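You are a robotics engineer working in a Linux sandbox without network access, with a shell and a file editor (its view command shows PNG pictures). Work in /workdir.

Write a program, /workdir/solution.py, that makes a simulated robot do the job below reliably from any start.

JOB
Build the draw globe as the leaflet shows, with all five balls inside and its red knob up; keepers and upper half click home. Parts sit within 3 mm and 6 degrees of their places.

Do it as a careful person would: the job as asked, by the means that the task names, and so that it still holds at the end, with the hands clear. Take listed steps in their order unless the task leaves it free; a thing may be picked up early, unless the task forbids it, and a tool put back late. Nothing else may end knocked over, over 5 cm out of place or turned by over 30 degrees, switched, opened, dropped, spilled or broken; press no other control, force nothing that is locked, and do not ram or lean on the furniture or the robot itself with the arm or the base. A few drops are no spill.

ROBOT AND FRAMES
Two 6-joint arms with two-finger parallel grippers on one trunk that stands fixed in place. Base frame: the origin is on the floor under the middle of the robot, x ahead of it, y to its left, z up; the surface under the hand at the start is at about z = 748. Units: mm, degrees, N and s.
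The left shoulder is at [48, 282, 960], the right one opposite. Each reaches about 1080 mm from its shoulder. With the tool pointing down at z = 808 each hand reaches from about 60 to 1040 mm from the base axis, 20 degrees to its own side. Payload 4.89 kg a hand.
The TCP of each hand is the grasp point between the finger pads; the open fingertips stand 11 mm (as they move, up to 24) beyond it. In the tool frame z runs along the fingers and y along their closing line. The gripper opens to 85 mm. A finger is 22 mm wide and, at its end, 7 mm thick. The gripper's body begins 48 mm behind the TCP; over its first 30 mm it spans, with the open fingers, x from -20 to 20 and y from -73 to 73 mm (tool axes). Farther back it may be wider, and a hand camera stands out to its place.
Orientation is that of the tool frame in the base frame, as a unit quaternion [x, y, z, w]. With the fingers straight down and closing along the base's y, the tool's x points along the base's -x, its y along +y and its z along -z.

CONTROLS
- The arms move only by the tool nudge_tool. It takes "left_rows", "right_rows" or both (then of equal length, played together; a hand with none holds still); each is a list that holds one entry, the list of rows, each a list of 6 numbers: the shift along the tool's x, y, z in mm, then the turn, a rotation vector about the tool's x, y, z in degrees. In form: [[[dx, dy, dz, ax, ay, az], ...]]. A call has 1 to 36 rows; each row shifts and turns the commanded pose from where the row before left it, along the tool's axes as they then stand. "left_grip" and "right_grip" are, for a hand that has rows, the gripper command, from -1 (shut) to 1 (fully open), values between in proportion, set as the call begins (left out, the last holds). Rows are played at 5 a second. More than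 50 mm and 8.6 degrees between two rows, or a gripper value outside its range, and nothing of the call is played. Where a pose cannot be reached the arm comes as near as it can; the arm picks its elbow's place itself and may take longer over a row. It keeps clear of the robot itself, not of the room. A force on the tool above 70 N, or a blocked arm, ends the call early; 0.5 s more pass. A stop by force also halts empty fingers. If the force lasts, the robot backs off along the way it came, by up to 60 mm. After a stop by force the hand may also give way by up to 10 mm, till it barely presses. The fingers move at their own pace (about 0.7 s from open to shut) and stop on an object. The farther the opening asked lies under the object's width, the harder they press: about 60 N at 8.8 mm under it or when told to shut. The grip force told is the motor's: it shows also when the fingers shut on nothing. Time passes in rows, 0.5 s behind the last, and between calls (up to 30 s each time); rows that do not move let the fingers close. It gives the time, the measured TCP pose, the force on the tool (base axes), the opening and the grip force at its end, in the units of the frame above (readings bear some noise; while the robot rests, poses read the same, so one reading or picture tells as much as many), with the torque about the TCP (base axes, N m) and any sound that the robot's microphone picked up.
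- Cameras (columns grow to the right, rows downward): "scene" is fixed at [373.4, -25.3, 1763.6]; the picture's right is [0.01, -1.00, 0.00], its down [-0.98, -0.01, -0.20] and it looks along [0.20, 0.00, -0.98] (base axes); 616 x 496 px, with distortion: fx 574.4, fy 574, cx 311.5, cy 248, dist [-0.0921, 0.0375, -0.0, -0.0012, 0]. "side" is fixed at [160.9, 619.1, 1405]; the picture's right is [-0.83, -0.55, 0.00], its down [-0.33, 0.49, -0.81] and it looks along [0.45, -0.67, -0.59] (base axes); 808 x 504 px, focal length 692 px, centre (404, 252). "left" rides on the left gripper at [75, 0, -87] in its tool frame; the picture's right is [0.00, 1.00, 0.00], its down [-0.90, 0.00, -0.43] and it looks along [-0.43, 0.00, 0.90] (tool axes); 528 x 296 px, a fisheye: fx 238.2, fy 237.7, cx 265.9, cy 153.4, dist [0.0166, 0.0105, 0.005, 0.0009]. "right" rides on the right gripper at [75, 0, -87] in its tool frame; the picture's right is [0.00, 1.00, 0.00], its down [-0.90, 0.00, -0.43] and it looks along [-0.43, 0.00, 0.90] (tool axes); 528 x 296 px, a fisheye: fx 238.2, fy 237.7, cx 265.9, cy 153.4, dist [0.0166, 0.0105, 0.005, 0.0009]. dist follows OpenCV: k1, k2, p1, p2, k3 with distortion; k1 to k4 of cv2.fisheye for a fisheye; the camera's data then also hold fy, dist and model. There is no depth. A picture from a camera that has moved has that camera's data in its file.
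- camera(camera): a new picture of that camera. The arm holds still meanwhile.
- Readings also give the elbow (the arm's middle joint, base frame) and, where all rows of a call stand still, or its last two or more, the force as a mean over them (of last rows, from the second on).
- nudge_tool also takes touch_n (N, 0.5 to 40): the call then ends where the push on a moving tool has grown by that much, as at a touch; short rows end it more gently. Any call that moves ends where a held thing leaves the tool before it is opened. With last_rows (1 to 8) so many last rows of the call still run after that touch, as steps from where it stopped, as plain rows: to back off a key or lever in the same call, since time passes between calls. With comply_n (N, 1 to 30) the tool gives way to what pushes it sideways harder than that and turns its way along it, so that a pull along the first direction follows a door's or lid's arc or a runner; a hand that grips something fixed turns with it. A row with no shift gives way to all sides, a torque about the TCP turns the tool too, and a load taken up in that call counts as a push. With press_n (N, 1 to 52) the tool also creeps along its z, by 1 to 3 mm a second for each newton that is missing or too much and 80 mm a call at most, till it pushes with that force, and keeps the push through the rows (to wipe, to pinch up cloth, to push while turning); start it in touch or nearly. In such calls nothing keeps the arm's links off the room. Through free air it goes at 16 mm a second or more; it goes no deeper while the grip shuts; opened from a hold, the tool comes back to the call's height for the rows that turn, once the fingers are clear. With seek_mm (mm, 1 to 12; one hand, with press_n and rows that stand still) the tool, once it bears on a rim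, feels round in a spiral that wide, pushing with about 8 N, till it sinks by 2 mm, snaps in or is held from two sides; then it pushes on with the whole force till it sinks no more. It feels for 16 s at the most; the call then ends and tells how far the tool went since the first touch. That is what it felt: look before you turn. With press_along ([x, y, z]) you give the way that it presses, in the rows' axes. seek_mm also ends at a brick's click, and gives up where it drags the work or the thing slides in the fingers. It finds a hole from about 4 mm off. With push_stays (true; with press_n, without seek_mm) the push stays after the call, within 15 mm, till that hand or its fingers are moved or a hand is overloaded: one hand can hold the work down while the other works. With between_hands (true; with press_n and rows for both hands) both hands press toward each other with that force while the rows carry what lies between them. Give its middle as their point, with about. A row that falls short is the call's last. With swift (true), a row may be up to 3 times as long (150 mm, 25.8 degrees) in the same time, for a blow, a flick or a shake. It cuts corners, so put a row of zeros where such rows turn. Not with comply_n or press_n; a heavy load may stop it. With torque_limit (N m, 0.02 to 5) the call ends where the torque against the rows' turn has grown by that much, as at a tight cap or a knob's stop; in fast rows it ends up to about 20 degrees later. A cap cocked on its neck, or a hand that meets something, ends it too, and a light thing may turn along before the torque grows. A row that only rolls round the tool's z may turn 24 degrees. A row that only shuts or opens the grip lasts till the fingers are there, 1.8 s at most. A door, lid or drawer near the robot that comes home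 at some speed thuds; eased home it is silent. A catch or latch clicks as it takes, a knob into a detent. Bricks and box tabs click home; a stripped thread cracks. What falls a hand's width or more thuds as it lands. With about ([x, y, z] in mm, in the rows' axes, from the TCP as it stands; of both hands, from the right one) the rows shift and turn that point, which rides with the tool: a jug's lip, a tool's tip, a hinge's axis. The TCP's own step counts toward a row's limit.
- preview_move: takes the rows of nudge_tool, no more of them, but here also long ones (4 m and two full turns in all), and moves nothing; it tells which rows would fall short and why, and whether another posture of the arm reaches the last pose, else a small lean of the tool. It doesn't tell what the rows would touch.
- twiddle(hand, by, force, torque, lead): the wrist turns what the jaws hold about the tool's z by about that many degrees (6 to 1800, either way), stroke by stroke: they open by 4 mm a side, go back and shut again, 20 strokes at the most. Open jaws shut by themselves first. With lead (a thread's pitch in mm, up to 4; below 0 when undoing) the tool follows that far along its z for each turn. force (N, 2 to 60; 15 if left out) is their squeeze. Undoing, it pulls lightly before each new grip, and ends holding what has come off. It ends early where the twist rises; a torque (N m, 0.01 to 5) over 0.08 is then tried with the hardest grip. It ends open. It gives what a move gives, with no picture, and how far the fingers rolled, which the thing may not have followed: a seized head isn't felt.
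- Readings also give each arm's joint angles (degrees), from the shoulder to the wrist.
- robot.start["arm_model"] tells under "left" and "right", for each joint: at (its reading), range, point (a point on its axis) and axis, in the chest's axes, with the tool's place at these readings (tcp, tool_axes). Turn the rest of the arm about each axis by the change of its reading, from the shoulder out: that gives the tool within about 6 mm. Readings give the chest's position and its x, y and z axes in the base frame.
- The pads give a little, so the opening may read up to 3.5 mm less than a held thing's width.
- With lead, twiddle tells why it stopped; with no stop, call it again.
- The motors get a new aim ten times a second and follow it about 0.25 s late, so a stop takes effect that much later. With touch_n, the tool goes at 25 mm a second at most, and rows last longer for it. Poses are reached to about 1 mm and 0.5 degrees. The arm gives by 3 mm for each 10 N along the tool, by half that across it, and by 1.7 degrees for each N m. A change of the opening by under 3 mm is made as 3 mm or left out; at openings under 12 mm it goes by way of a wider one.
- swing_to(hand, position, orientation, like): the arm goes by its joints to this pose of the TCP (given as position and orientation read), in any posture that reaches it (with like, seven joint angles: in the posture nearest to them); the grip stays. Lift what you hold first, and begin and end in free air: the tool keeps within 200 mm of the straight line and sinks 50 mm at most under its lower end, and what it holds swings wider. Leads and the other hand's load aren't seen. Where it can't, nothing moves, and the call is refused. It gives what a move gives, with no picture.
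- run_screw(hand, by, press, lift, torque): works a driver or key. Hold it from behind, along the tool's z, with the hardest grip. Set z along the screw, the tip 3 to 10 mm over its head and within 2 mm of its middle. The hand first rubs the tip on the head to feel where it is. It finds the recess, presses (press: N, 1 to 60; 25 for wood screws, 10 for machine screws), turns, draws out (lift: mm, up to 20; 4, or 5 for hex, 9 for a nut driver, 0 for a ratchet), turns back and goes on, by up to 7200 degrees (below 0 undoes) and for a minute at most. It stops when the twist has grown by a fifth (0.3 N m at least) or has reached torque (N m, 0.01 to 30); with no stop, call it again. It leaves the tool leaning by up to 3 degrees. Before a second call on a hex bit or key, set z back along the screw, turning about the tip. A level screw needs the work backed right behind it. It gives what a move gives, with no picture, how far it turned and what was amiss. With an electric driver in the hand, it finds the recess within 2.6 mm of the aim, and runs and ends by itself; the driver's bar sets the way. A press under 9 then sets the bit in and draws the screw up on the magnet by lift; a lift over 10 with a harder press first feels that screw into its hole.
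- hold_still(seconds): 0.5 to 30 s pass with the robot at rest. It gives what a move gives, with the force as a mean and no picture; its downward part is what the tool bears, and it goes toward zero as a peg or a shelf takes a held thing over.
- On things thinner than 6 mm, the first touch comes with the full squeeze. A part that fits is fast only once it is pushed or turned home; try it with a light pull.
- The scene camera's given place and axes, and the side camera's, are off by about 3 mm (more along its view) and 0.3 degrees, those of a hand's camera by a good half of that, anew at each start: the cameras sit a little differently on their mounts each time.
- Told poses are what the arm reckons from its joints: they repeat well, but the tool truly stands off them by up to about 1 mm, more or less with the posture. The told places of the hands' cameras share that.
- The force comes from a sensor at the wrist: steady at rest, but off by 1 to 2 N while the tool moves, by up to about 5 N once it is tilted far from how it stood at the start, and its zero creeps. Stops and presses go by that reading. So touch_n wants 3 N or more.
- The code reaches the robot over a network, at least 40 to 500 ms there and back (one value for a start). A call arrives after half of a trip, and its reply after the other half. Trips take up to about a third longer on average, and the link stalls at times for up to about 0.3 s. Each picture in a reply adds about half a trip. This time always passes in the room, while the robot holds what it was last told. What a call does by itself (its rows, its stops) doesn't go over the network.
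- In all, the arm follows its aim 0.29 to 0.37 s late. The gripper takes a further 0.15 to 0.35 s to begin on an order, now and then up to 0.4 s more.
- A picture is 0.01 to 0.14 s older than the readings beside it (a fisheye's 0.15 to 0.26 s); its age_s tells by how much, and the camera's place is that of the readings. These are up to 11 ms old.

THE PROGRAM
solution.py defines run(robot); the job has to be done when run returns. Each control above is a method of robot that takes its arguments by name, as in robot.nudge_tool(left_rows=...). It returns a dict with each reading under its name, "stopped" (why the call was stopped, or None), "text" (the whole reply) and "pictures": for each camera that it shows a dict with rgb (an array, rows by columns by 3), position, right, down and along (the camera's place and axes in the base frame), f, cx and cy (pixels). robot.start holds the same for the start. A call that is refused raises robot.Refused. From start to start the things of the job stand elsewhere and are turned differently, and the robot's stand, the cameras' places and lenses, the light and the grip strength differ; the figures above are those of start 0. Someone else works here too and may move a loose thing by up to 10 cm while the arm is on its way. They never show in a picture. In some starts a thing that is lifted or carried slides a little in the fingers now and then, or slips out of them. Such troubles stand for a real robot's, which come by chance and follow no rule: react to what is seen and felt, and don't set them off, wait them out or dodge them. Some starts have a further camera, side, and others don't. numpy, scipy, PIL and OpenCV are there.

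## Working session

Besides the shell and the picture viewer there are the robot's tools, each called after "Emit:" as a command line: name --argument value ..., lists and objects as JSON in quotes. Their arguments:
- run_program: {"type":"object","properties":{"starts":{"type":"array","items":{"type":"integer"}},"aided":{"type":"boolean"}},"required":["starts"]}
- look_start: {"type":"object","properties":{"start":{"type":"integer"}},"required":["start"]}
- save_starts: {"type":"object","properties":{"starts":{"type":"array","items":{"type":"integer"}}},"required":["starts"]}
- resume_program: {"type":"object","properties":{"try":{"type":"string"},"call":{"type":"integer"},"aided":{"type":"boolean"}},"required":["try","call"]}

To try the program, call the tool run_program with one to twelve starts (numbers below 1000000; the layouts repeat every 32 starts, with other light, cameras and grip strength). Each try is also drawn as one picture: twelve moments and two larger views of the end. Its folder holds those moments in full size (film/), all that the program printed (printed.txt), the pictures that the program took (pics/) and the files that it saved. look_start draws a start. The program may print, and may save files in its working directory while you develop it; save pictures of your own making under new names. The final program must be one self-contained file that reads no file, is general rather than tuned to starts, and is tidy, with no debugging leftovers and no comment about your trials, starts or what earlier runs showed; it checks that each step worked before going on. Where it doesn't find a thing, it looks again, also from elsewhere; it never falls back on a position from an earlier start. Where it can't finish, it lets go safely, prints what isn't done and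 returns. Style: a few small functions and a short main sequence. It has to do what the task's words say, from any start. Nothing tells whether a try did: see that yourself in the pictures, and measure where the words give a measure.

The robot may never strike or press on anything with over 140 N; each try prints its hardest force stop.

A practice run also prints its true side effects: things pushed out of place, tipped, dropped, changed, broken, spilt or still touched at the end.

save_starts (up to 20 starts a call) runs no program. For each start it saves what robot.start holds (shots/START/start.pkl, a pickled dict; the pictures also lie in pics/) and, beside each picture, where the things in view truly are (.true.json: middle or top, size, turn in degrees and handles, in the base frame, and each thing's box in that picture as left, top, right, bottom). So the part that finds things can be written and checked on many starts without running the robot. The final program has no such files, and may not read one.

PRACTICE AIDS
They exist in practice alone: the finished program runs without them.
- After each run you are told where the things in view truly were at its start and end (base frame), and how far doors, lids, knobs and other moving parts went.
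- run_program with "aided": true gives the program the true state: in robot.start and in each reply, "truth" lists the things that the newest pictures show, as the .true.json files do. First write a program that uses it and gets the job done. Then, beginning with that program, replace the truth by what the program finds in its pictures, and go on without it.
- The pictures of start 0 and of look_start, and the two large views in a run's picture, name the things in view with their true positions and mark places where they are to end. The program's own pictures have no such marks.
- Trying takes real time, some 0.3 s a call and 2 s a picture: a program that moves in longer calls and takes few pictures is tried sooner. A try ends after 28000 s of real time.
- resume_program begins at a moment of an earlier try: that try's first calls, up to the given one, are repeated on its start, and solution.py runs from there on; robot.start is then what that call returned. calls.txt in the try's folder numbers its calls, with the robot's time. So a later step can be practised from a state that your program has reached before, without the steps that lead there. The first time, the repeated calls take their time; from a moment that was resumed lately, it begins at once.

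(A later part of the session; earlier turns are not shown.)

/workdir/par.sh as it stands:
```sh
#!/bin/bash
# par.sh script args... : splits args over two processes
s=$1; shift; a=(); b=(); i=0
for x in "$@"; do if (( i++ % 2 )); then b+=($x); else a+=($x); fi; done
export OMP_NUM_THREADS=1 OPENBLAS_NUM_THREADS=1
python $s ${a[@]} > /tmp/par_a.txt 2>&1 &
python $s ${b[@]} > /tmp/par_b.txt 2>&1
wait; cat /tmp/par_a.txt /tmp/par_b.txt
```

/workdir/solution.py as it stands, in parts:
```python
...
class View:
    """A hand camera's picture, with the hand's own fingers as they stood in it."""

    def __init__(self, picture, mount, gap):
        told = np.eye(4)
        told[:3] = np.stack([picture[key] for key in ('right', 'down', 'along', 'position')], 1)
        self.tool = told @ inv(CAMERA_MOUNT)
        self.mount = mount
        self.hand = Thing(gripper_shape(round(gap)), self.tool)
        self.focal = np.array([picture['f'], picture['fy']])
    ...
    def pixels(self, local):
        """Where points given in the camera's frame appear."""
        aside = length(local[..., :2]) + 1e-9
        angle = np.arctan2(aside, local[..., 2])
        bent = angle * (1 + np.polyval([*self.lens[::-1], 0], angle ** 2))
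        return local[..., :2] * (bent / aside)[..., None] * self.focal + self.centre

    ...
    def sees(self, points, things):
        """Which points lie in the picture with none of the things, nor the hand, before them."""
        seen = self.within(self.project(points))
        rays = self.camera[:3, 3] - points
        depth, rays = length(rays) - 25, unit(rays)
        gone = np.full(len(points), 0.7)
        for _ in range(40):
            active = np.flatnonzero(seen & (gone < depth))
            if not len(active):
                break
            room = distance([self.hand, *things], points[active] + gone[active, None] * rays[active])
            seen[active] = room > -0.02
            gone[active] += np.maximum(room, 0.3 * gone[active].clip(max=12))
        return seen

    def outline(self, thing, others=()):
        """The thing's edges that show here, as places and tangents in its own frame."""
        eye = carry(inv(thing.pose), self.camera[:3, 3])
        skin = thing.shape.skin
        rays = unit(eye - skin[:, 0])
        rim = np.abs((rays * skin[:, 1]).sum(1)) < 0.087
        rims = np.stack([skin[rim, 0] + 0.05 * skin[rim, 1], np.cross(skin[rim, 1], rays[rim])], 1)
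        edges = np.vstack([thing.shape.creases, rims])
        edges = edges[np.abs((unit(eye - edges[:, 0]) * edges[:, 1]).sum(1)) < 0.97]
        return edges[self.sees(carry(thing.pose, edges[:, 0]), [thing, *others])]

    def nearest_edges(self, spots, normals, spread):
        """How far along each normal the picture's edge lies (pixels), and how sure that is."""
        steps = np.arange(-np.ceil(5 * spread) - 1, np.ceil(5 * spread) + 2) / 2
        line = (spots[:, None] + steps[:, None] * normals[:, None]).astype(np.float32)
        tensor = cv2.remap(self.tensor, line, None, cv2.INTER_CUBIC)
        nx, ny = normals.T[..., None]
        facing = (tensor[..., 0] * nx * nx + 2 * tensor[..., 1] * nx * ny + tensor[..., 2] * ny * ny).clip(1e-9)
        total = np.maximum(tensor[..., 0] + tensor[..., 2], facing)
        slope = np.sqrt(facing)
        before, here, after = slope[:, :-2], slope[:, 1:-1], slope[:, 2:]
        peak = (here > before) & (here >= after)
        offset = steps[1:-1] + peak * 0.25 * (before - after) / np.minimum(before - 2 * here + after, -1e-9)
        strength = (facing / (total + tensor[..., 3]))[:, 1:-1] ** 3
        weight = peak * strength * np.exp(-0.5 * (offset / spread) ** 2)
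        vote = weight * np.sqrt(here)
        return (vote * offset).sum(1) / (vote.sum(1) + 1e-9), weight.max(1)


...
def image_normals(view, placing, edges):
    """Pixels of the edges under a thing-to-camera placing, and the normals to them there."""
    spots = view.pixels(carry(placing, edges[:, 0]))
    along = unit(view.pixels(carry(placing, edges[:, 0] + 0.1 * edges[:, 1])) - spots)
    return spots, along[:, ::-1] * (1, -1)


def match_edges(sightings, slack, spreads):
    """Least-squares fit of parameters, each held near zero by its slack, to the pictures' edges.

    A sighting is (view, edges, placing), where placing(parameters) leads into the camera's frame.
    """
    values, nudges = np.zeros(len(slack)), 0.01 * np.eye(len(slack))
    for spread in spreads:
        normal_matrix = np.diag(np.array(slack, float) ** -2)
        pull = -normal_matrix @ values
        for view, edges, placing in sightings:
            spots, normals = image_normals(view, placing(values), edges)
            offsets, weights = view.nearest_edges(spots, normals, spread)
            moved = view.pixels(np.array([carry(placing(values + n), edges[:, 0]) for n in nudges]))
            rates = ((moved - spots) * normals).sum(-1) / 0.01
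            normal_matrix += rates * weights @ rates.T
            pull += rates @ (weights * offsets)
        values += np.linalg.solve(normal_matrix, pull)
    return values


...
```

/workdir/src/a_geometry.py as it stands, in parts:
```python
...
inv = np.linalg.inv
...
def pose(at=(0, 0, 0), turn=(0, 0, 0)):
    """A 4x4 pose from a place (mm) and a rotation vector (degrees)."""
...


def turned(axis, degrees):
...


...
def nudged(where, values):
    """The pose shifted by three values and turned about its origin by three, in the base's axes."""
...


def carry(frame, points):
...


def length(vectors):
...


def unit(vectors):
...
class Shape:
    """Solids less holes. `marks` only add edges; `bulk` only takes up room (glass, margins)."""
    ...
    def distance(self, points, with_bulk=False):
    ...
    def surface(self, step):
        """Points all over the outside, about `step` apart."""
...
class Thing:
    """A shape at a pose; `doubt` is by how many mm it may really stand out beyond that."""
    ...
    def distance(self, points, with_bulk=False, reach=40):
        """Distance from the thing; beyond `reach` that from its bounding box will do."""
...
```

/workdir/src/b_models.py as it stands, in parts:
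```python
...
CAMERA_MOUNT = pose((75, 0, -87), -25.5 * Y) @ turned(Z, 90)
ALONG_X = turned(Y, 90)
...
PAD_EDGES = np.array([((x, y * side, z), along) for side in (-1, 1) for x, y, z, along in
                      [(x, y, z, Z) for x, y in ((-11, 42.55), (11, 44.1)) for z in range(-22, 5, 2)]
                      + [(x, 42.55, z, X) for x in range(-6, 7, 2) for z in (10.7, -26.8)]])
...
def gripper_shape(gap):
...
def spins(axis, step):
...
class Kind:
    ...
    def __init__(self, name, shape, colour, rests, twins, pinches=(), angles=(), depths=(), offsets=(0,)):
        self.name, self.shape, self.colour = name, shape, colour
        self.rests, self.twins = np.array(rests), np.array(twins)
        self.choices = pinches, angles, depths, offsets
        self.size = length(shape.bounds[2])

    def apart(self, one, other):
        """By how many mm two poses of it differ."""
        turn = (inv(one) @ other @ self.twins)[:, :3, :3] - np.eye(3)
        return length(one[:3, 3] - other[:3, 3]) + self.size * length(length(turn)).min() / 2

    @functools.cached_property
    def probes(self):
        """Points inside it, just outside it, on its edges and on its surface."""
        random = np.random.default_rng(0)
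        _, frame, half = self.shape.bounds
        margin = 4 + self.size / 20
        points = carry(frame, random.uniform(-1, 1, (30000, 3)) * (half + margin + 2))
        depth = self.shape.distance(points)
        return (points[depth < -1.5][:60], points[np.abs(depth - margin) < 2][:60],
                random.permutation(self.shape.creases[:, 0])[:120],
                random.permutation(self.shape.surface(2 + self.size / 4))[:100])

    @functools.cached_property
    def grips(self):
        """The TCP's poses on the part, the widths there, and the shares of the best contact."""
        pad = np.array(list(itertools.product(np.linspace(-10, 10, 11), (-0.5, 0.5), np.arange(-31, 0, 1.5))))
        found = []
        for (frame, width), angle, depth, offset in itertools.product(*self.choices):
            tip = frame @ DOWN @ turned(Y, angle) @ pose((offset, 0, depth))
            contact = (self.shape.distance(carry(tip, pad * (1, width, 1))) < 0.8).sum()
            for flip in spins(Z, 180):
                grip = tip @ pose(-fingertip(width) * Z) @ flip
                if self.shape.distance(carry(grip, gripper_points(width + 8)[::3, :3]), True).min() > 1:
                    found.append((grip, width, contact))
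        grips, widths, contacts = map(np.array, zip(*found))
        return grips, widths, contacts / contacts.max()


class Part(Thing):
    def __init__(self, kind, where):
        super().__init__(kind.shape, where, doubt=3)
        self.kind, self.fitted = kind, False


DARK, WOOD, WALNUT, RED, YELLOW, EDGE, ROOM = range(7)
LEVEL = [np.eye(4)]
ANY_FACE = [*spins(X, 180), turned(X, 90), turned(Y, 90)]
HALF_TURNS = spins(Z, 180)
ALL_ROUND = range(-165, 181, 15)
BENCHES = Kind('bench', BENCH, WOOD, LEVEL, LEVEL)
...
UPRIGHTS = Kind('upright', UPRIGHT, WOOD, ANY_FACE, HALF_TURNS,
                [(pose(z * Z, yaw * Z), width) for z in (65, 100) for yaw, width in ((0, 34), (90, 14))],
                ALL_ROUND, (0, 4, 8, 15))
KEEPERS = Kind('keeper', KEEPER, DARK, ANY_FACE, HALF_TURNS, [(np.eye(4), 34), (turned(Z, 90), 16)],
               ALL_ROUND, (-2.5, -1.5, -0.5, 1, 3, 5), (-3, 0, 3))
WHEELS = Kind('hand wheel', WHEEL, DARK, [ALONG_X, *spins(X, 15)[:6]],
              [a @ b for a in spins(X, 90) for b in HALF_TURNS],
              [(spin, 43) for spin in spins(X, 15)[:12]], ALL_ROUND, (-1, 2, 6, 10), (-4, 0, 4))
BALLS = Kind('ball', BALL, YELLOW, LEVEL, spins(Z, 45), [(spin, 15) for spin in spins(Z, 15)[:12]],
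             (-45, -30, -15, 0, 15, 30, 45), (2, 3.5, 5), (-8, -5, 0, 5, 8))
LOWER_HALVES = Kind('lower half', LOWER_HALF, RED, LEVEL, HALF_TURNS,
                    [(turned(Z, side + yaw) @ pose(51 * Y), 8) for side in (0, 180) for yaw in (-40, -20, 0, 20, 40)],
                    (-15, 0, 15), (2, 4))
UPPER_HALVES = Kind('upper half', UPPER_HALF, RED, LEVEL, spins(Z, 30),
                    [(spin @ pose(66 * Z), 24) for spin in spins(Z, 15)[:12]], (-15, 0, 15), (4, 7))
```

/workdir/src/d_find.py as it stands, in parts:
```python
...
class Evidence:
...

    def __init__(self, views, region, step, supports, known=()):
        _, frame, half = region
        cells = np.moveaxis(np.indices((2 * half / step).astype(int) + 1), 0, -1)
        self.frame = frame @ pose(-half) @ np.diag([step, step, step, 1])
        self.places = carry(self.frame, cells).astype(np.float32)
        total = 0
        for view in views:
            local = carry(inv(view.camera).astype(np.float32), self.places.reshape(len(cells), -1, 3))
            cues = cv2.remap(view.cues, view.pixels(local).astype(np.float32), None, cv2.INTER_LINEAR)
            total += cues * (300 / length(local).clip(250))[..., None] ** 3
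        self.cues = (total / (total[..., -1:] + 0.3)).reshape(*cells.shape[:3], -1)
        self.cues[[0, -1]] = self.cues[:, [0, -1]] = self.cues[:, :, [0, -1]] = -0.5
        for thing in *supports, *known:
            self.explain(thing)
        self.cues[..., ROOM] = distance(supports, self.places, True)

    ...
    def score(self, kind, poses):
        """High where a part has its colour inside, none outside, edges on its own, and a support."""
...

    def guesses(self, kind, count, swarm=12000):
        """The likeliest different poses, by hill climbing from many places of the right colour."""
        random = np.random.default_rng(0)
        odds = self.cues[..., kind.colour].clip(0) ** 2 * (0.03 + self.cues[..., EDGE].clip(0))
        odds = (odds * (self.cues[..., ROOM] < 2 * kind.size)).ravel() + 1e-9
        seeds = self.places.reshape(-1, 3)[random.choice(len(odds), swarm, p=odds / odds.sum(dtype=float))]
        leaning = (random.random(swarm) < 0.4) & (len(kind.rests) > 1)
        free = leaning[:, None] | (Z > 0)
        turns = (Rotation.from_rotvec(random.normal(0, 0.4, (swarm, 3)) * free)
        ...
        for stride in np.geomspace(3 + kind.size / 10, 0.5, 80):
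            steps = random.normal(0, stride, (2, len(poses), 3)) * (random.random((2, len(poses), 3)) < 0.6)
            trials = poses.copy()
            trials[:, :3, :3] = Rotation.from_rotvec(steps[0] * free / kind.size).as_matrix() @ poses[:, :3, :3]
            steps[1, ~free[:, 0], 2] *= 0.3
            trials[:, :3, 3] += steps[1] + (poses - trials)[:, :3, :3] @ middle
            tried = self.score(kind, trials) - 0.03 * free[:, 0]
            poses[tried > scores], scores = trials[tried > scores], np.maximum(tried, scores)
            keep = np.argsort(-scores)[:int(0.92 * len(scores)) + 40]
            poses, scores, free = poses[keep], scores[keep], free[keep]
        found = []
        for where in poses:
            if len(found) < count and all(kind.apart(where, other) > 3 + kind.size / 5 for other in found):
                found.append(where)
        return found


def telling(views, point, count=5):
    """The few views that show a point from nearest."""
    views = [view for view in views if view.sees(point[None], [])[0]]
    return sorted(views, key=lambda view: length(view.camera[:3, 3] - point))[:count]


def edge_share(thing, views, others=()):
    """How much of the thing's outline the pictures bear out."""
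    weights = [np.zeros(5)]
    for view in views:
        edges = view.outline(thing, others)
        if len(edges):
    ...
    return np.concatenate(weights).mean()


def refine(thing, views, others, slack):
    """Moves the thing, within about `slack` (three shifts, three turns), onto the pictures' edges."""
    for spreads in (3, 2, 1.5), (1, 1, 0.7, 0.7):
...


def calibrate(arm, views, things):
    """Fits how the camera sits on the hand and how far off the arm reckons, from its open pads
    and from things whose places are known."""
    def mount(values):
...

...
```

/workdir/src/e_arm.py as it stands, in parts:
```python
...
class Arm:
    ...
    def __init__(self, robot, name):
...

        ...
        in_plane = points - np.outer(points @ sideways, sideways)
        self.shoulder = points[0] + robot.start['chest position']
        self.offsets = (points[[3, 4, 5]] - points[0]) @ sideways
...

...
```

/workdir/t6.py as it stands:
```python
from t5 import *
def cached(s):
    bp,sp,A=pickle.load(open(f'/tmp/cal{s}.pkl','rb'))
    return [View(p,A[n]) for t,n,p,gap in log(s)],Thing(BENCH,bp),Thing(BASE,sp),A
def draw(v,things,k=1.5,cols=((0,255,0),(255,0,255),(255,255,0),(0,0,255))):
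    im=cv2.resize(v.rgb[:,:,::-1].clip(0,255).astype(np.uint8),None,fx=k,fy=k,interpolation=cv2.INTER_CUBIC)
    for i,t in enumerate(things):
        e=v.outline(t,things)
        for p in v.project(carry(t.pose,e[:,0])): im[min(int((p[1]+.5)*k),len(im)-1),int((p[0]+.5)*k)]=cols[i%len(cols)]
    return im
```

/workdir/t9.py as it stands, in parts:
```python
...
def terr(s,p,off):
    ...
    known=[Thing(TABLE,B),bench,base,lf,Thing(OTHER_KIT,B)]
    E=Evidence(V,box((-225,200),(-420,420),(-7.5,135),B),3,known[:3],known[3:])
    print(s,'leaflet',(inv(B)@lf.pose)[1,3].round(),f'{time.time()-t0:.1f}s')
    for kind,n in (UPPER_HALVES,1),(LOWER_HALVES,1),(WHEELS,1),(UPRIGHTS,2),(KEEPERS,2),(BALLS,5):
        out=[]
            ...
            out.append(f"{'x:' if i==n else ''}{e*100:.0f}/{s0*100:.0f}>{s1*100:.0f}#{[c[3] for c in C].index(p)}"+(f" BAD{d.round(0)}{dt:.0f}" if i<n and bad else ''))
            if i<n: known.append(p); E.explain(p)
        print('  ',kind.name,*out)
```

View /workdir/v/m1.png

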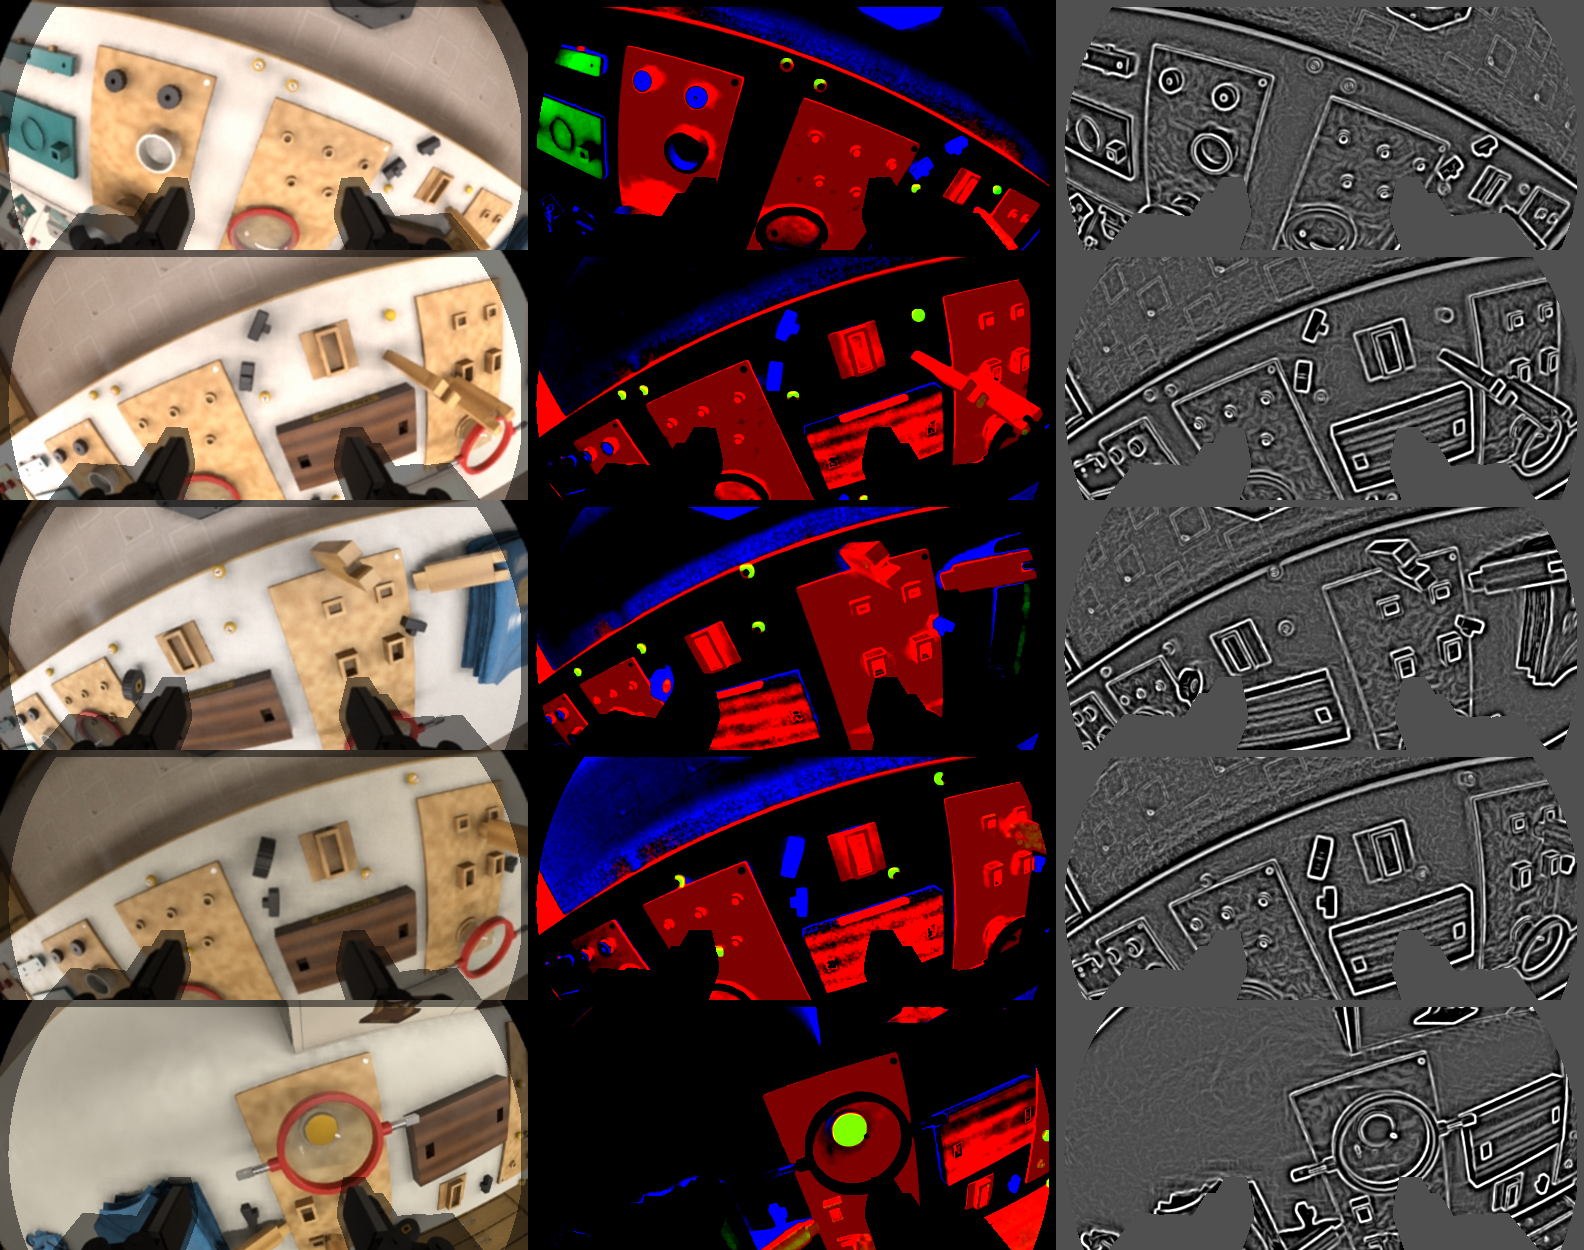

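```bash
cd /workdir && cat > src/c_vision.py <<'E'


# ------------------------------------------------------------------ pictures

EDGE_CONTRAST = 0.015
GAMMA = 2.2


def ramp(values, zero, one):
    return ((values - zero) / (one - zero)).clip(0, 1)


class View:
    """A hand camera's picture, with the hand's own fingers as they stood in it."""

    def __init__(self, picture, arm):
        self.arm, self.hand, self.told = arm, gripper_shape(round(arm.gap)), np.eye(4)
        self.told[:3] = np.stack([picture[key] for key in ('right', 'down', 'along', 'position')], 1)
        self.focal = np.array([picture['f'], picture['fy']])
        self.centre = np.array([picture['cx'], picture['cy']])
        self.lens = np.array(picture['dist'])
        self.rgb = cv2.GaussianBlur(picture['rgb'].astype(np.float32), (0, 0), 0.6)
        light = cv2.GaussianBlur((picture['rgb'].astype(np.float32) / 255 + 0.1) ** GAMMA, (0, 0), 0.6)
        across, down = (cv2.Scharr(light, -1, dx, 1 - dx, scale=1 / 32) for dx in (1, 0))
        faint = (EDGE_CONTRAST * GAMMA * cv2.GaussianBlur(light, (0, 0), 2)) ** 2
        self.tensor = np.stack([across * across, across * down, down * down, faint], -1).mean(2)

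    @property
    def tool(self):
        return pose(self.arm.offset) @ self.told @ inv(CAMERA_MOUNT)

    @property
    def camera(self):
        return self.tool @ self.arm.mount

    @functools.cached_property
    def colours(self):
        """Per pixel: how much it looks like each colour, like an edge and like wood in shade."""
        logs = np.log(self.rgb + 8)
        neutral = self.rgb[(np.abs(np.diff(logs)).max(-1) < 0.15) & (self.rgb.min(-1) > 110)]
        white = np.percentile(np.vstack([neutral, np.full((500, 3), 200)]), 70, axis=0)
        red, yellow = np.moveaxis(-np.diff(logs - np.log(white + 8)), -1, 0)
        light = (self.rgb / white).max(-1)
        wood = ramp(red, 0.04, 0.1) * ramp(yellow, 0.1, 0.2) * ramp(yellow - red, -0.04, 0.03)
        patches = ramp(yellow - np.abs(red), 0.18, 0.32) * ramp(red, -0.05, 0) * ramp(light, 0.5, 0.7)
        edge = np.sqrt(self.tensor[..., 0] + self.tensor[..., 2])
        around = cv2.GaussianBlur(edge, (0, 0), 3)
        return np.stack([
            ramp(light, 0.7, 0.5) * ramp(np.abs(red), 0.13, 0.07) * ramp(yellow, 0.2, 0.1),
            wood,
            ramp(light, 0.9, 0.7) * ramp(red, 0.03, 0.1) * ramp(yellow, 0.35, 0.22),
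            ramp(red - yellow, 0.15, 0.45),
            cv2.erode(cv2.dilate(patches, np.ones((9, 9))), np.ones((7, 7))),
            cv2.GaussianBlur((edge - around) / (around + 1.5 * np.sqrt(self.tensor[..., 3])), (0, 0), 0.7),
            ramp(light / np.median([1, *light[wood > 0.9]]), 0.92, 0.78)], -1).astype(np.float32)

    def cues(self, backdrop):
        """The colours and edges that the backdrop does not account for, and where they count."""
        cues, everywhere = self.colours.copy(), np.moveaxis(np.indices(self.rgb.shape[:2])[::-1], 0, -1)
        cues[..., WOOD] *= 1 - 0.75 * self.covered(backdrop) * (1 - cues[..., -1])
        lines = np.zeros(self.rgb.shape[:2], np.uint8)
        for thing in backdrop:
            columns, rows = np.rint(self.project(carry(thing.pose, self.outline(thing)[:, 0]))).astype(int).T
            lines[rows, columns] = 1
        cues[cv2.dilate(lines, np.ones((5, 5))) > 0, EDGE] = 0
        cues[..., -1] = 1
        return cues * (self.within(everywhere) & ~self.covered([Thing(self.hand, self.tool)]))[..., None]

    def covered(self, things):
        mask = np.zeros(self.rgb.shape[:2], np.uint8)
        for thing in things:
            for hull in thing.shape.hulls:
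                local = carry(inv(self.camera) @ thing.pose, hull)
                spots = self.pixels(local[unit(local)[:, 2] > 0.2]).astype(np.int32)
                if len(spots):
                    cv2.fillConvexPoly(mask, cv2.convexHull(spots), 1)
        return cv2.dilate(mask, np.ones((7, 7))) > 0

    def pixels(self, local):
        """Where points given in the camera's frame appear."""
        aside = length(local[..., :2]) + 1e-9
        angle = np.arctan2(aside, local[..., 2])
        bent = angle * (1 + np.polyval([*self.lens[::-1], 0], angle ** 2))
        return local[..., :2] * (bent / aside)[..., None] * self.focal + self.centre

    def project(self, points):
        return self.pixels(carry(inv(self.camera), points))

    def within(self, pixels):
        size = np.array(self.rgb.shape[1::-1])
        return ((pixels > 2) & (pixels < size - 3)).all(-1) & (length(pixels - self.centre) < 262)

    def sees(self, points, things=()):
        """Which points lie in the picture with none of the things, nor the hand, before them."""
        seen, rays = self.within(self.project(points)), self.camera[:3, 3] - points
        sight = points[::10, None] + np.linspace(0, 1, 20)[:, None] * rays[::10, None]
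        things = [thing for thing in (Thing(self.hand, self.tool), *things)
                  if thing.distance(sight, reach=-np.inf).min(initial=np.inf) < 20]
        depth, rays = length(rays) - 25, unit(rays)
        gone = np.full(len(points), 0.7)
        for _ in range(40):
            active = np.flatnonzero(seen & (gone < depth))
            if not len(active):
                break
            room = distance(things, points[active] + gone[active, None] * rays[active])
            seen[active] = room > -0.02
            gone[active] += np.maximum(room, 0.3 * gone[active].clip(max=12))
        return seen

    def outline(self, thing, others=()):
        """The thing's edges that show here, as places and tangents in its own frame."""
        eye = carry(inv(thing.pose), self.camera[:3, 3])
        skin = thing.shape.skin
        rays = unit(eye - skin[:, 0])
        rim = np.abs((rays * skin[:, 1]).sum(1)) < 0.087
        rims = np.stack([skin[rim, 0] + 0.05 * skin[rim, 1], np.cross(skin[rim, 1], rays[rim])], 1)
        edges = np.vstack([thing.shape.creases, rims])
        edges = edges[np.abs((unit(eye - edges[:, 0]) * edges[:, 1]).sum(1)) < 0.97]
        return edges[self.sees(carry(thing.pose, edges[:, 0]), {thing, *others})]

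    def edge_normals(self, placing, edges):
        """Pixels of the edges under a thing-to-camera placing, and the normals to them there."""
        spots = self.pixels(carry(placing, edges[:, 0]))
        along = unit(self.pixels(carry(placing, edges[:, 0] + 0.1 * edges[:, 1])) - spots)
        return spots, along[:, ::-1] * (1, -1)

    def nearest_edges(self, spots, normals, spread):
        """How far along each normal the picture's edge lies (pixels), and how sure that is."""
        steps = np.arange(-np.ceil(5 * spread) - 1, np.ceil(5 * spread) + 2) / 2
        line = (spots[:, None] + steps[:, None] * normals[:, None]).astype(np.float32)
        tensor = cv2.remap(self.tensor, line, None, cv2.INTER_CUBIC)
        nx, ny = normals.T[..., None]
        facing = (tensor[..., 0] * nx * nx + 2 * tensor[..., 1] * nx * ny + tensor[..., 2] * ny * ny).clip(1e-9)
        total = np.maximum(tensor[..., 0] + tensor[..., 2], facing)
        slope = np.sqrt(facing)
        before, here, after = slope[:, :-2], slope[:, 1:-1], slope[:, 2:]
        peak = (here > before) & (here >= after)
        offset = steps[1:-1] + peak * 0.25 * (before - after) / np.minimum(before - 2 * here + after, -1e-9)
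        strength = (facing / (total + tensor[..., 3]))[:, 1:-1] ** 3
        weight = peak * strength * np.exp(-0.5 * (offset / spread) ** 2)
        vote = weight * np.sqrt(here)
        return (vote * offset).sum(1) / (vote.sum(1) + 1e-9), weight.max(1)


def match_edges(sightings, slack, spreads):
    """Least-squares fit of parameters, each held near zero by its slack, to the pictures' edges.

    A sighting is (view, edges, placing), where placing(parameters) leads into the camera's frame.
    """
    values, nudges = np.zeros(len(slack)), 0.01 * np.eye(len(slack))
    for spread in spreads:
        normal_matrix = np.diag(np.array(slack, float) ** -2)
        pull = -normal_matrix @ values
        for view, edges, placing in (sighting for sighting in sightings if len(sighting[1])):
            spots, normals = view.edge_normals(placing(values), edges)
            offsets, weights = view.nearest_edges(spots, normals, spread)
            weights *= min(1, 40 / len(edges))
            moved = view.pixels(np.array([carry(placing(values + n), edges[:, 0]) for n in nudges]))
            rates = ((moved - spots) * normals).sum(-1) / 0.01
            normal_matrix += rates * weights @ rates.T
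            pull += rates @ (weights * offsets)
        values += np.linalg.solve(normal_matrix, pull)
    return values


def refine(thing, views, others, slack):
    """Moves the thing, within about `slack` (three shifts, three turns), onto the pictures' edges."""
    for spreads in (3, 2, 1.5), (1, 1, 0.7, 0.7):
        sightings = [(view, view.outline(thing, others), lambda values, view=view:
                      inv(view.camera) @ nudged(thing.pose, values)) for view in views]
        thing.pose = nudged(thing.pose, match_edges(sightings, slack, spreads))


def calibrate(arm, views, things):
    """Fits how the camera sits on the hand and how far off the arm reckons, from its open pads
    and from things whose places are known."""
    def mount(values):
        return arm.mount @ pose(values[:3], values[3:6])

    for spreads in (3, 2, 2), (1.5, 1, 1, 0.7, 0.7):
        sightings = [(view, PAD_EDGES, lambda values: inv(mount(values))) for view in views]
        sightings += [(view, view.outline(thing, things), lambda values, view=view, thing=thing:
                       inv(pose(values[6:]) @ view.tool @ mount(values)) @ thing.pose)
                      for view in views for thing in things]
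        values = match_edges(sightings, np.repeat((1.5, 0.3, 2), 3), spreads)
        arm.mount, arm.offset = mount(values), arm.offset + values[6:]


def edge_share(thing, views, others=()):
    """How much of the thing's outline the pictures bear out."""
    weights = [np.zeros(10)]
    for view in views:
        edges = view.outline(thing, others)
        if len(edges):
            weights.append(view.nearest_edges(*view.edge_normals(inv(view.camera) @ thing.pose, edges), 0.8)[1])
    return np.concatenate(weights).mean()


def colour_share(part, views, others=()):
    """How much of the part, where it should show, has its colour; None if it hardly shows."""
    points, shares = carry(part.pose, part.kind.probes[0]), []
    for view in views:
        spots = view.project(points[view.sees(points, [other for other in others if other is not part])])
        shares += [view.colours[round(row), round(column), part.kind.colour] for column, row in spots]
    return np.mean(shares) if len(shares) > len(points) / 3 else None
E
python - <<'E'
a=open('/workdir/src/a_geometry.py').read()
a=a.replace('''    @functools.cached_property
    def creases(self):''','''    @functools.cached_property
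    def hulls(self):
        return [Shape([solid]).surface(max(10, solid[2].max() / 8)) for solid in self.solids]

    @functools.cached_property
    def creases(self):''')
open('/workdir/src/a_geometry.py','w').write(a)
d=open('/workdir/src/d_find.py').read()
d=d[:d.index('def telling(')]
d=d.replace("def __init__(self, views, region, step, supports, known=()):","def __init__(self, views, region, step, supports, backdrop=()):")
d=d.replace("cv2.remap(view.cues, ","cv2.remap(view.cues(backdrop), ").replace("for thing in *supports, *known:","for thing in {*supports, *backdrop}:")
d=d.replace("self.frame = frame @","self.views, self.frame = views, frame @")
i=d.index("        found = []\n")
d=d[:i]+'''        found = []
        for where in poses:
            near = [other for other in found if length(carry(where, middle) - carry(other, middle)) < kind.size]
            if len(near) < 3 and all(kind.apart(where, other) > 3 + kind.size / 5 for other in near):
                found.append(where)
                if not near and len(kind.rests) > 1:
                    found.append(where @ pose(middle) @ turned(Y, 180) @ pose(-middle))
            if len(found) >= count:
                break
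        return found

    def find(self, kind, known):
        """The best fit of a part of this kind that stands in no known thing, and its merit."""
        fits = []
        for where in self.guesses(kind, 9):
            part, merit = Part(kind, where), self.score(kind, where[None])[0]
            views = [view for view in self.views if view.sees(part.middle[None])[0]]
            views = sorted(views, key=lambda view: length(view.camera[:3, 3] - part.middle))[:5]
            refine(part, views, known, (3, 3, 1.5, *[5 if len(kind.rests) > 1 else 1] * 2, 5))
            merit = min(merit, self.score(kind, part.pose[None])[0] + 0.15)
            fits.append((merit + kind.edginess * edge_share(part, views, known), part))
        return max(fits, key=lambda fit: fit[0])[::-1]
'''
open('/workdir/src/d_find.py','w').write(d)
b=open('/workdir/src/b_models.py').read()
b=b.replace('''        self.size = length(shape.bounds[2])
''','''        self.size, self.edginess = length(shape.bounds[2]), 1.5 if len(shape.creases) else 0.5
''')
b=b.replace('''        self.kind, self.fitted = kind, False
''','''        self.kind, self.fitted = kind, False

    @property
    def middle(self):
        return carry(self.pose, self.shape.bounds[1][:3, 3])
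''')
open('/workdir/src/b_models.py','w').write(b)
t=open('/workdir/t9.py').read()
t=t.replace("known[:3],known[3:])","known[:3],known[1:])").replace("(-225,200)","(-228,200)").replace("(WHEELS,1),(UPRIGHTS,2),(KEEPERS,2)","(UPRIGHTS,2),(KEEPERS,2),(WHEELS,1)")
i,j=t.index("            C=[]"),t.index("            if i<n: known")
t=t[:i]+'''            p,m=E.find(kind,known); d,dt=terr(s,p,off)
            bad=length(d[:2])>4 or abs(dt)>8 and kind is not BALLS
            out.append(f"{'x:' if i==n else ''}{m*100:.0f}"+(f" BAD{d.round(0)}{dt:.0f}@{(inv(B)@p.pose)[:3,3].round()}" if i<n and bad else ''))
'''+t[j:]
t=t.replace("print('  ',kind.name,*out)","print(kind.name[:3],*out,end=' | ')").replace("print(s,'leaflet',(inv(B)@lf.pose)[1,3].round(),f'{time.time()-t0:.1f}s')","print('\\n',s,f'{time.time()-t0:.0f}s',end=' ')")
open('/workdir/t9.py','w').write(t)
E
time ./par.sh t9.py 1 8 3 5 9 14 15 16 17 21 24 27
```

```text
 1 8s upp 176 x:53 | low 196 x:70 | upr 169 166 x:108 | kee 193 139 BAD[1. 9. 1.]53@[-66. 291.  13.] x:138 | han 199 x:126 | bal 97 89 90 84 84 x:33 | 
 3 8s upp 176 x:56 | low 196 x:58 | upr 185 164 x:128 | kee 196 165 x:104 | han 173 x:157 | bal 107 94 77 82 75 x:16 | 
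 9 8s upp 177 x:50 | low 202 x:74 | upr 192 162 x:126 | kee 158 149 BAD[-3.  4.  4.]52@[-170.  197.   16.] x:124 | han 188 x:140 | bal 98 95 94 88 76 x:54 | 
 15 8s upp 182 x:49 | low 198 x:57 | upr 203 195 x:103 | kee 182 144 x:119 | han 194 x:124 | bal 113 100 98 85 82 x:47 | 
 17 7s upp 183 x:46 | low 223 x:70 | upr 175 134 BAD[ -58. -183.    1.]175@[-215. -249.  118.] x:147 | kee 177 138 BAD[ 3. -3.  3.]56@[-19. 119.  14.] x:91 | han 178 x:150 | bal 111 62 92 87 62 x:49 | 
 24 7s upp 183 x:50 | low 205 x:72 | upr 202 179 x:97 | kee 226 198 x:118 | han 186 x:132 | bal 103 100 99 90 88 x:87 | 
 8 8s upp 175 x:49 | low 184 x:54 | upr 167 131 x:113 | kee 200 187 x:108 | han 167 x:122 | bal 116 86 86 88 83 x:35 | 
 5 8s upp 182 x:51 | low 192 x:70 | upr 190 150 x:116 | kee 191 179 x:113 | han 200 x:133 | bal 103 102 103 91 82 x:49 | 
 14 7s upp 183 x:44 | low 214 x:65 | upr 137 110 BAD[  1. -14.   9.]64@[-71. 406.  77.] x:79 | kee 208 139 x:110 | han 181 x:144 | bal 97 90 87 94 85 x:31 | 
 16 7s upp 176 x:44 | low 212 x:54 | upr 169 160 x:51 | kee 207 181 x:97 | han 158 x:137 | bal 95 93 90 90 85 x:53 | 
 21 7s upp 177 x:46 | low 195 x:63 | upr 176 162 x:104 | kee 186 164 x:105 | han 192 x:131 | bal 101 95 88 83 79 x:44 | 
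 27 7s upp 177 x:52 | low 201 x:65 | upr 183 118 BAD[-330. -379.  -41.]89@[-213. -297.   18.] x:145 | kee 207 143 x:131 | han 210 x:136 | bal 105 100 99 91 86 x:50 | 
real	4m26.942s
user	8m31.361s
sys	0m13.336s
```

```bash
cd /workdir && python - <<'E'
c=open('/workdir/src/c_vision.py').read()
i,j=c.index("        lines = np.zeros("),c.index("        cues[..., -1] = 1")
c=c[:i]+c[j:]
c=c.replace("The colours and edges that the backdrop does not account for, and where they count.","The colours, less the lit wood of the backdrop, and last where they count at all.")
open('/workdir/src/c_vision.py','w').write(c)
d=open('/workdir/src/d_find.py').read()
d=d.replace("def guesses(self, kind, count, swarm=12000):","def guesses(self, kind, count):").replace("        random = np.random.default_rng(0)\n","        random, swarm = np.random.default_rng(0), 2000 + 8000 * len(kind.rests) * bool(len(kind.probes[2]))\n")
d=d.replace("int(0.92 * len(scores)) + 40","int(0.9 * len(scores)) + 60")
open('/workdir/src/d_find.py','w').write(d)
b=open('/workdir/src/b_models.py').read()
b=b.replace("[ALONG_X, *spins(X, 15)[:6]]","[ALONG_X, *spins(X, 30)[:3]]")
open('/workdir/src/b_models.py','w').write(b)
t=open('/workdir/t9.py').read()
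t=t.replace("(-228,200)","(-216,200)").replace("(UPPER_HALVES,1),(LOWER_HALVES,1),","").replace(",(BALLS,5)","")
open('/workdir/t9.py','w').write(t)
E
time ./par.sh t9.py 1 8 9 14 17 27
```

```text
 1 7s upr 160 185 x:110 | kee 195 139 BAD[1. 9. 1.]53@[-66. 291.  13.] x:121 | han 198 x:120 | 
 9 7s upr 199 168 x:66 | kee 157 BAD[-3.  8. -2.]-18@[-170.  198.   14.] 151 x:110 | han 183 x:99 | 
 17 7s upr 180 145 x:93 | kee 187 178 x:94 | han 176 x:117 | 
 8 8s upr 176 137 x:81 | kee 200 188 x:104 | han 164 x:99 | 
 14 6s upr 107 BAD[  8.  -0. -10.]14@[-69. 286.   9.] 141 x:78 | kee 208 117 BAD[-0. -2.  6.]80@[-30. 335.  10.] x:112 | han 179 x:141 | 
 27 7s upr 186 150 x:80 | kee 205 146 x:123 | han 205 x:100 | 
real	1m54.513s
user	3m36.876s
sys	0m6.:00s
```

```bash
cd /workdir && cat exp/e3.py | sed -n 1,37p | cut -c1-220; grep -h -i "heard\|stop=[^N]" runs/01[0-4]_start12/printed.txt | cut -c1-230 | tail -12
```

```text
def run(robot):
    L, R = arms(robot)
    base = Thing(BASE, pose((639.0, 29.6, 740), -89.9 * Z))
    ups = [Thing(UPRIGHT, base.pose @ pose((x, 0, 6.2))) for x in (-73, 73)]
    low = Thing(LOWER_HALF, base.pose @ pose((0, 0, 110)))
    kp, opts = pickle.load(open('/workdir/runs/008_start12/state.pkl', 'rb'))
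    k = Thing(KEEPER, kp); grip, seat = opts[0]
    k.pose = pose((80, -6, -2)) @ k.pose
    L.move(pose(100 * Z) @ k.pose @ grip, gap=46); V = [L.look()]
    refine0(k, V, [], (3, 3, .2, .1, .1, 3)); print('keeper', ps(k.pose))
    L.move(pose(40 * Z) @ k.pose @ grip, gap=46); V.append(L.look())
    refine0(k, V, [], (2, 2, 2, .1, .1, 3)); print('keeper', ps(k.pose))
    L.move(k.pose @ grip, 8, touch_n=8); rep(L, 'at grip')
    L.set_gap(0); rep(L, 'shut'); v = L.look()
    hold = inv(L.tool) @ k.pose
    k.pose = v.tool @ hold
    refine0(k, [v], [], (2, 2, 2, 3, 3, 3)); print('hold change', ps(inv(hold) @ inv(v.tool) @ k.pose), escore(k, [v]))
    L.shift(50 * Z); rep(L, 'lifted'); v = L.look()
    k.pose = v.tool @ hold
    refine0(k, [v], [], (2, 2, 2, 3, 3, 3)); print('hold change', ps(inv(hold) @ inv(v.tool) @ k.pose), escore(k, [v])); hold = inv(v.tool) @ k.pose
    go(L, pose(40 * Z) @ seat @ inv(hold), 950); v1 = L.look()
    L.move(pose(15 * Z) @ seat @ inv(hold)); v = L.look()
    k.pose = v.tool @ hold
    refine0(k, [v], [], (1, 1, 1, 1, 1, 1)); print('hold change', ps(inv(hold) @ inv(v.tool) @ k.pose), escore(k, [v])); hold = inv(v.tool) @ k.pose
    u = ups[0]
    refine0(u, [v1, v], [low, k], (2, 2, 1, .2, .2, .5)); print('  upright', ps(inv(base.pose) @ u.pose))
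    seat = u.pose @ pose(123.5 * Z)
    L.move(pose(12 * Z) @ seat @ inv(hold))
    L.move(pose(-3 * Z) @ seat @ inv(hold), 2, touch_n=5); rep(L, 'in'); print('  off seat', ps(inv(seat) @ L.tool @ hold)); sound(L)
    L.look()
    pickle.dump((hold, seat), open('state.pkl', 'wb'))
    for f in 10, 20, 30, 45:
        L.play([], press_n=f, press_along=(inv(L.tool)[:3, :3] @ -Z).tolist(), settle=6); rep(L, f'press {f}'); sound(L); print('  off seat', ps(inv(seat) @ L.tool @ hold))
    L.look()
    L.set_gap(46); rep(L, 'open'); L.shift(30 * Z); L.look()
    show(robot, 'axle keeper', 'draw globe base')
[in] t=210.1 pos=[639.5 123.4 890.5] F=[0.2 0.3 0.5] T=[-0.1, 0.03, 0.04] gap=34.0 gf=50 stop=stopped in row 9 (left hand): the force on the tool changed by as much as was asked; the commanded pose now lies on the row's line, as f
[press 20] t=214.8 pos=[640.  124.1 888.5] F=[-2.7 -0.3 19.1] T=[-0.42, 0.26, -0.06] gap=34.0 gf=50 stop=None {'heard': 'snap'}
    ['heard: snap']
[in] t=264.8 pos=[639.2 -28.2 892.4] F=[0.3 0.2 0.8] T=[-0.07, 0.03, 0.03] gap=34.0 gf=50 stop=stopped in row 9 (left hand): the force on the tool changed by as much as was asked; the commanded pose now lies on the row's line, as 
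[touch] t=279.3 pos=[639.6 -44.1 901.3] F=[0.  0.  0.5] T=[-0.03, 0.0, 0.0] gap=0.0 gf=40 stop=stopped in row 7 (left hand): the force on the tool changed by as much as was asked; the commanded pose now lies on the row's line, as 
[press 20] t=285.7 pos=[640.4 -44.8 900. ] F=[-2.5  0.9 19.3] T=[0.1, 0.03, -0.01] gap=0.0 gf=40 stop=None {'heard': 'snap'}
[wheel stop] t=337.9 pos=[640.  -63.2 866.4] F=[-0.4 -1.7 -0.7] T=[0.08, -0.02, -0.03] gap=42.9 gf=50 stop=stopped in row 9 (left hand): the force on the tool changed  {}
[in] t=633.4 pos=[645.6  20.6 954.6] F=[-0.3  1.2  0.7] T=[-0.07, -0.14, -0.03] gap=24.8 gf=50 stop=stopped in row 4 (left hand): the force on the tool changed  {}
[in] t=642.6 pos=[639.5  30.5 934.9] F=[-0.3  0.6  0.4] T=[-0.05, -0.07, -0.04] gap=23.7 gf=50 stop=stopped in row 9 (left hand): the force on the tool changed  {}
[press 40] t=654.2 pos=[642.   29.9 932.3] F=[ 0.   1.2 37.7] T=[0.07, -0.06, 0.08] gap=23.7 gf=50 stop=None {'heard': 'snap'}
```

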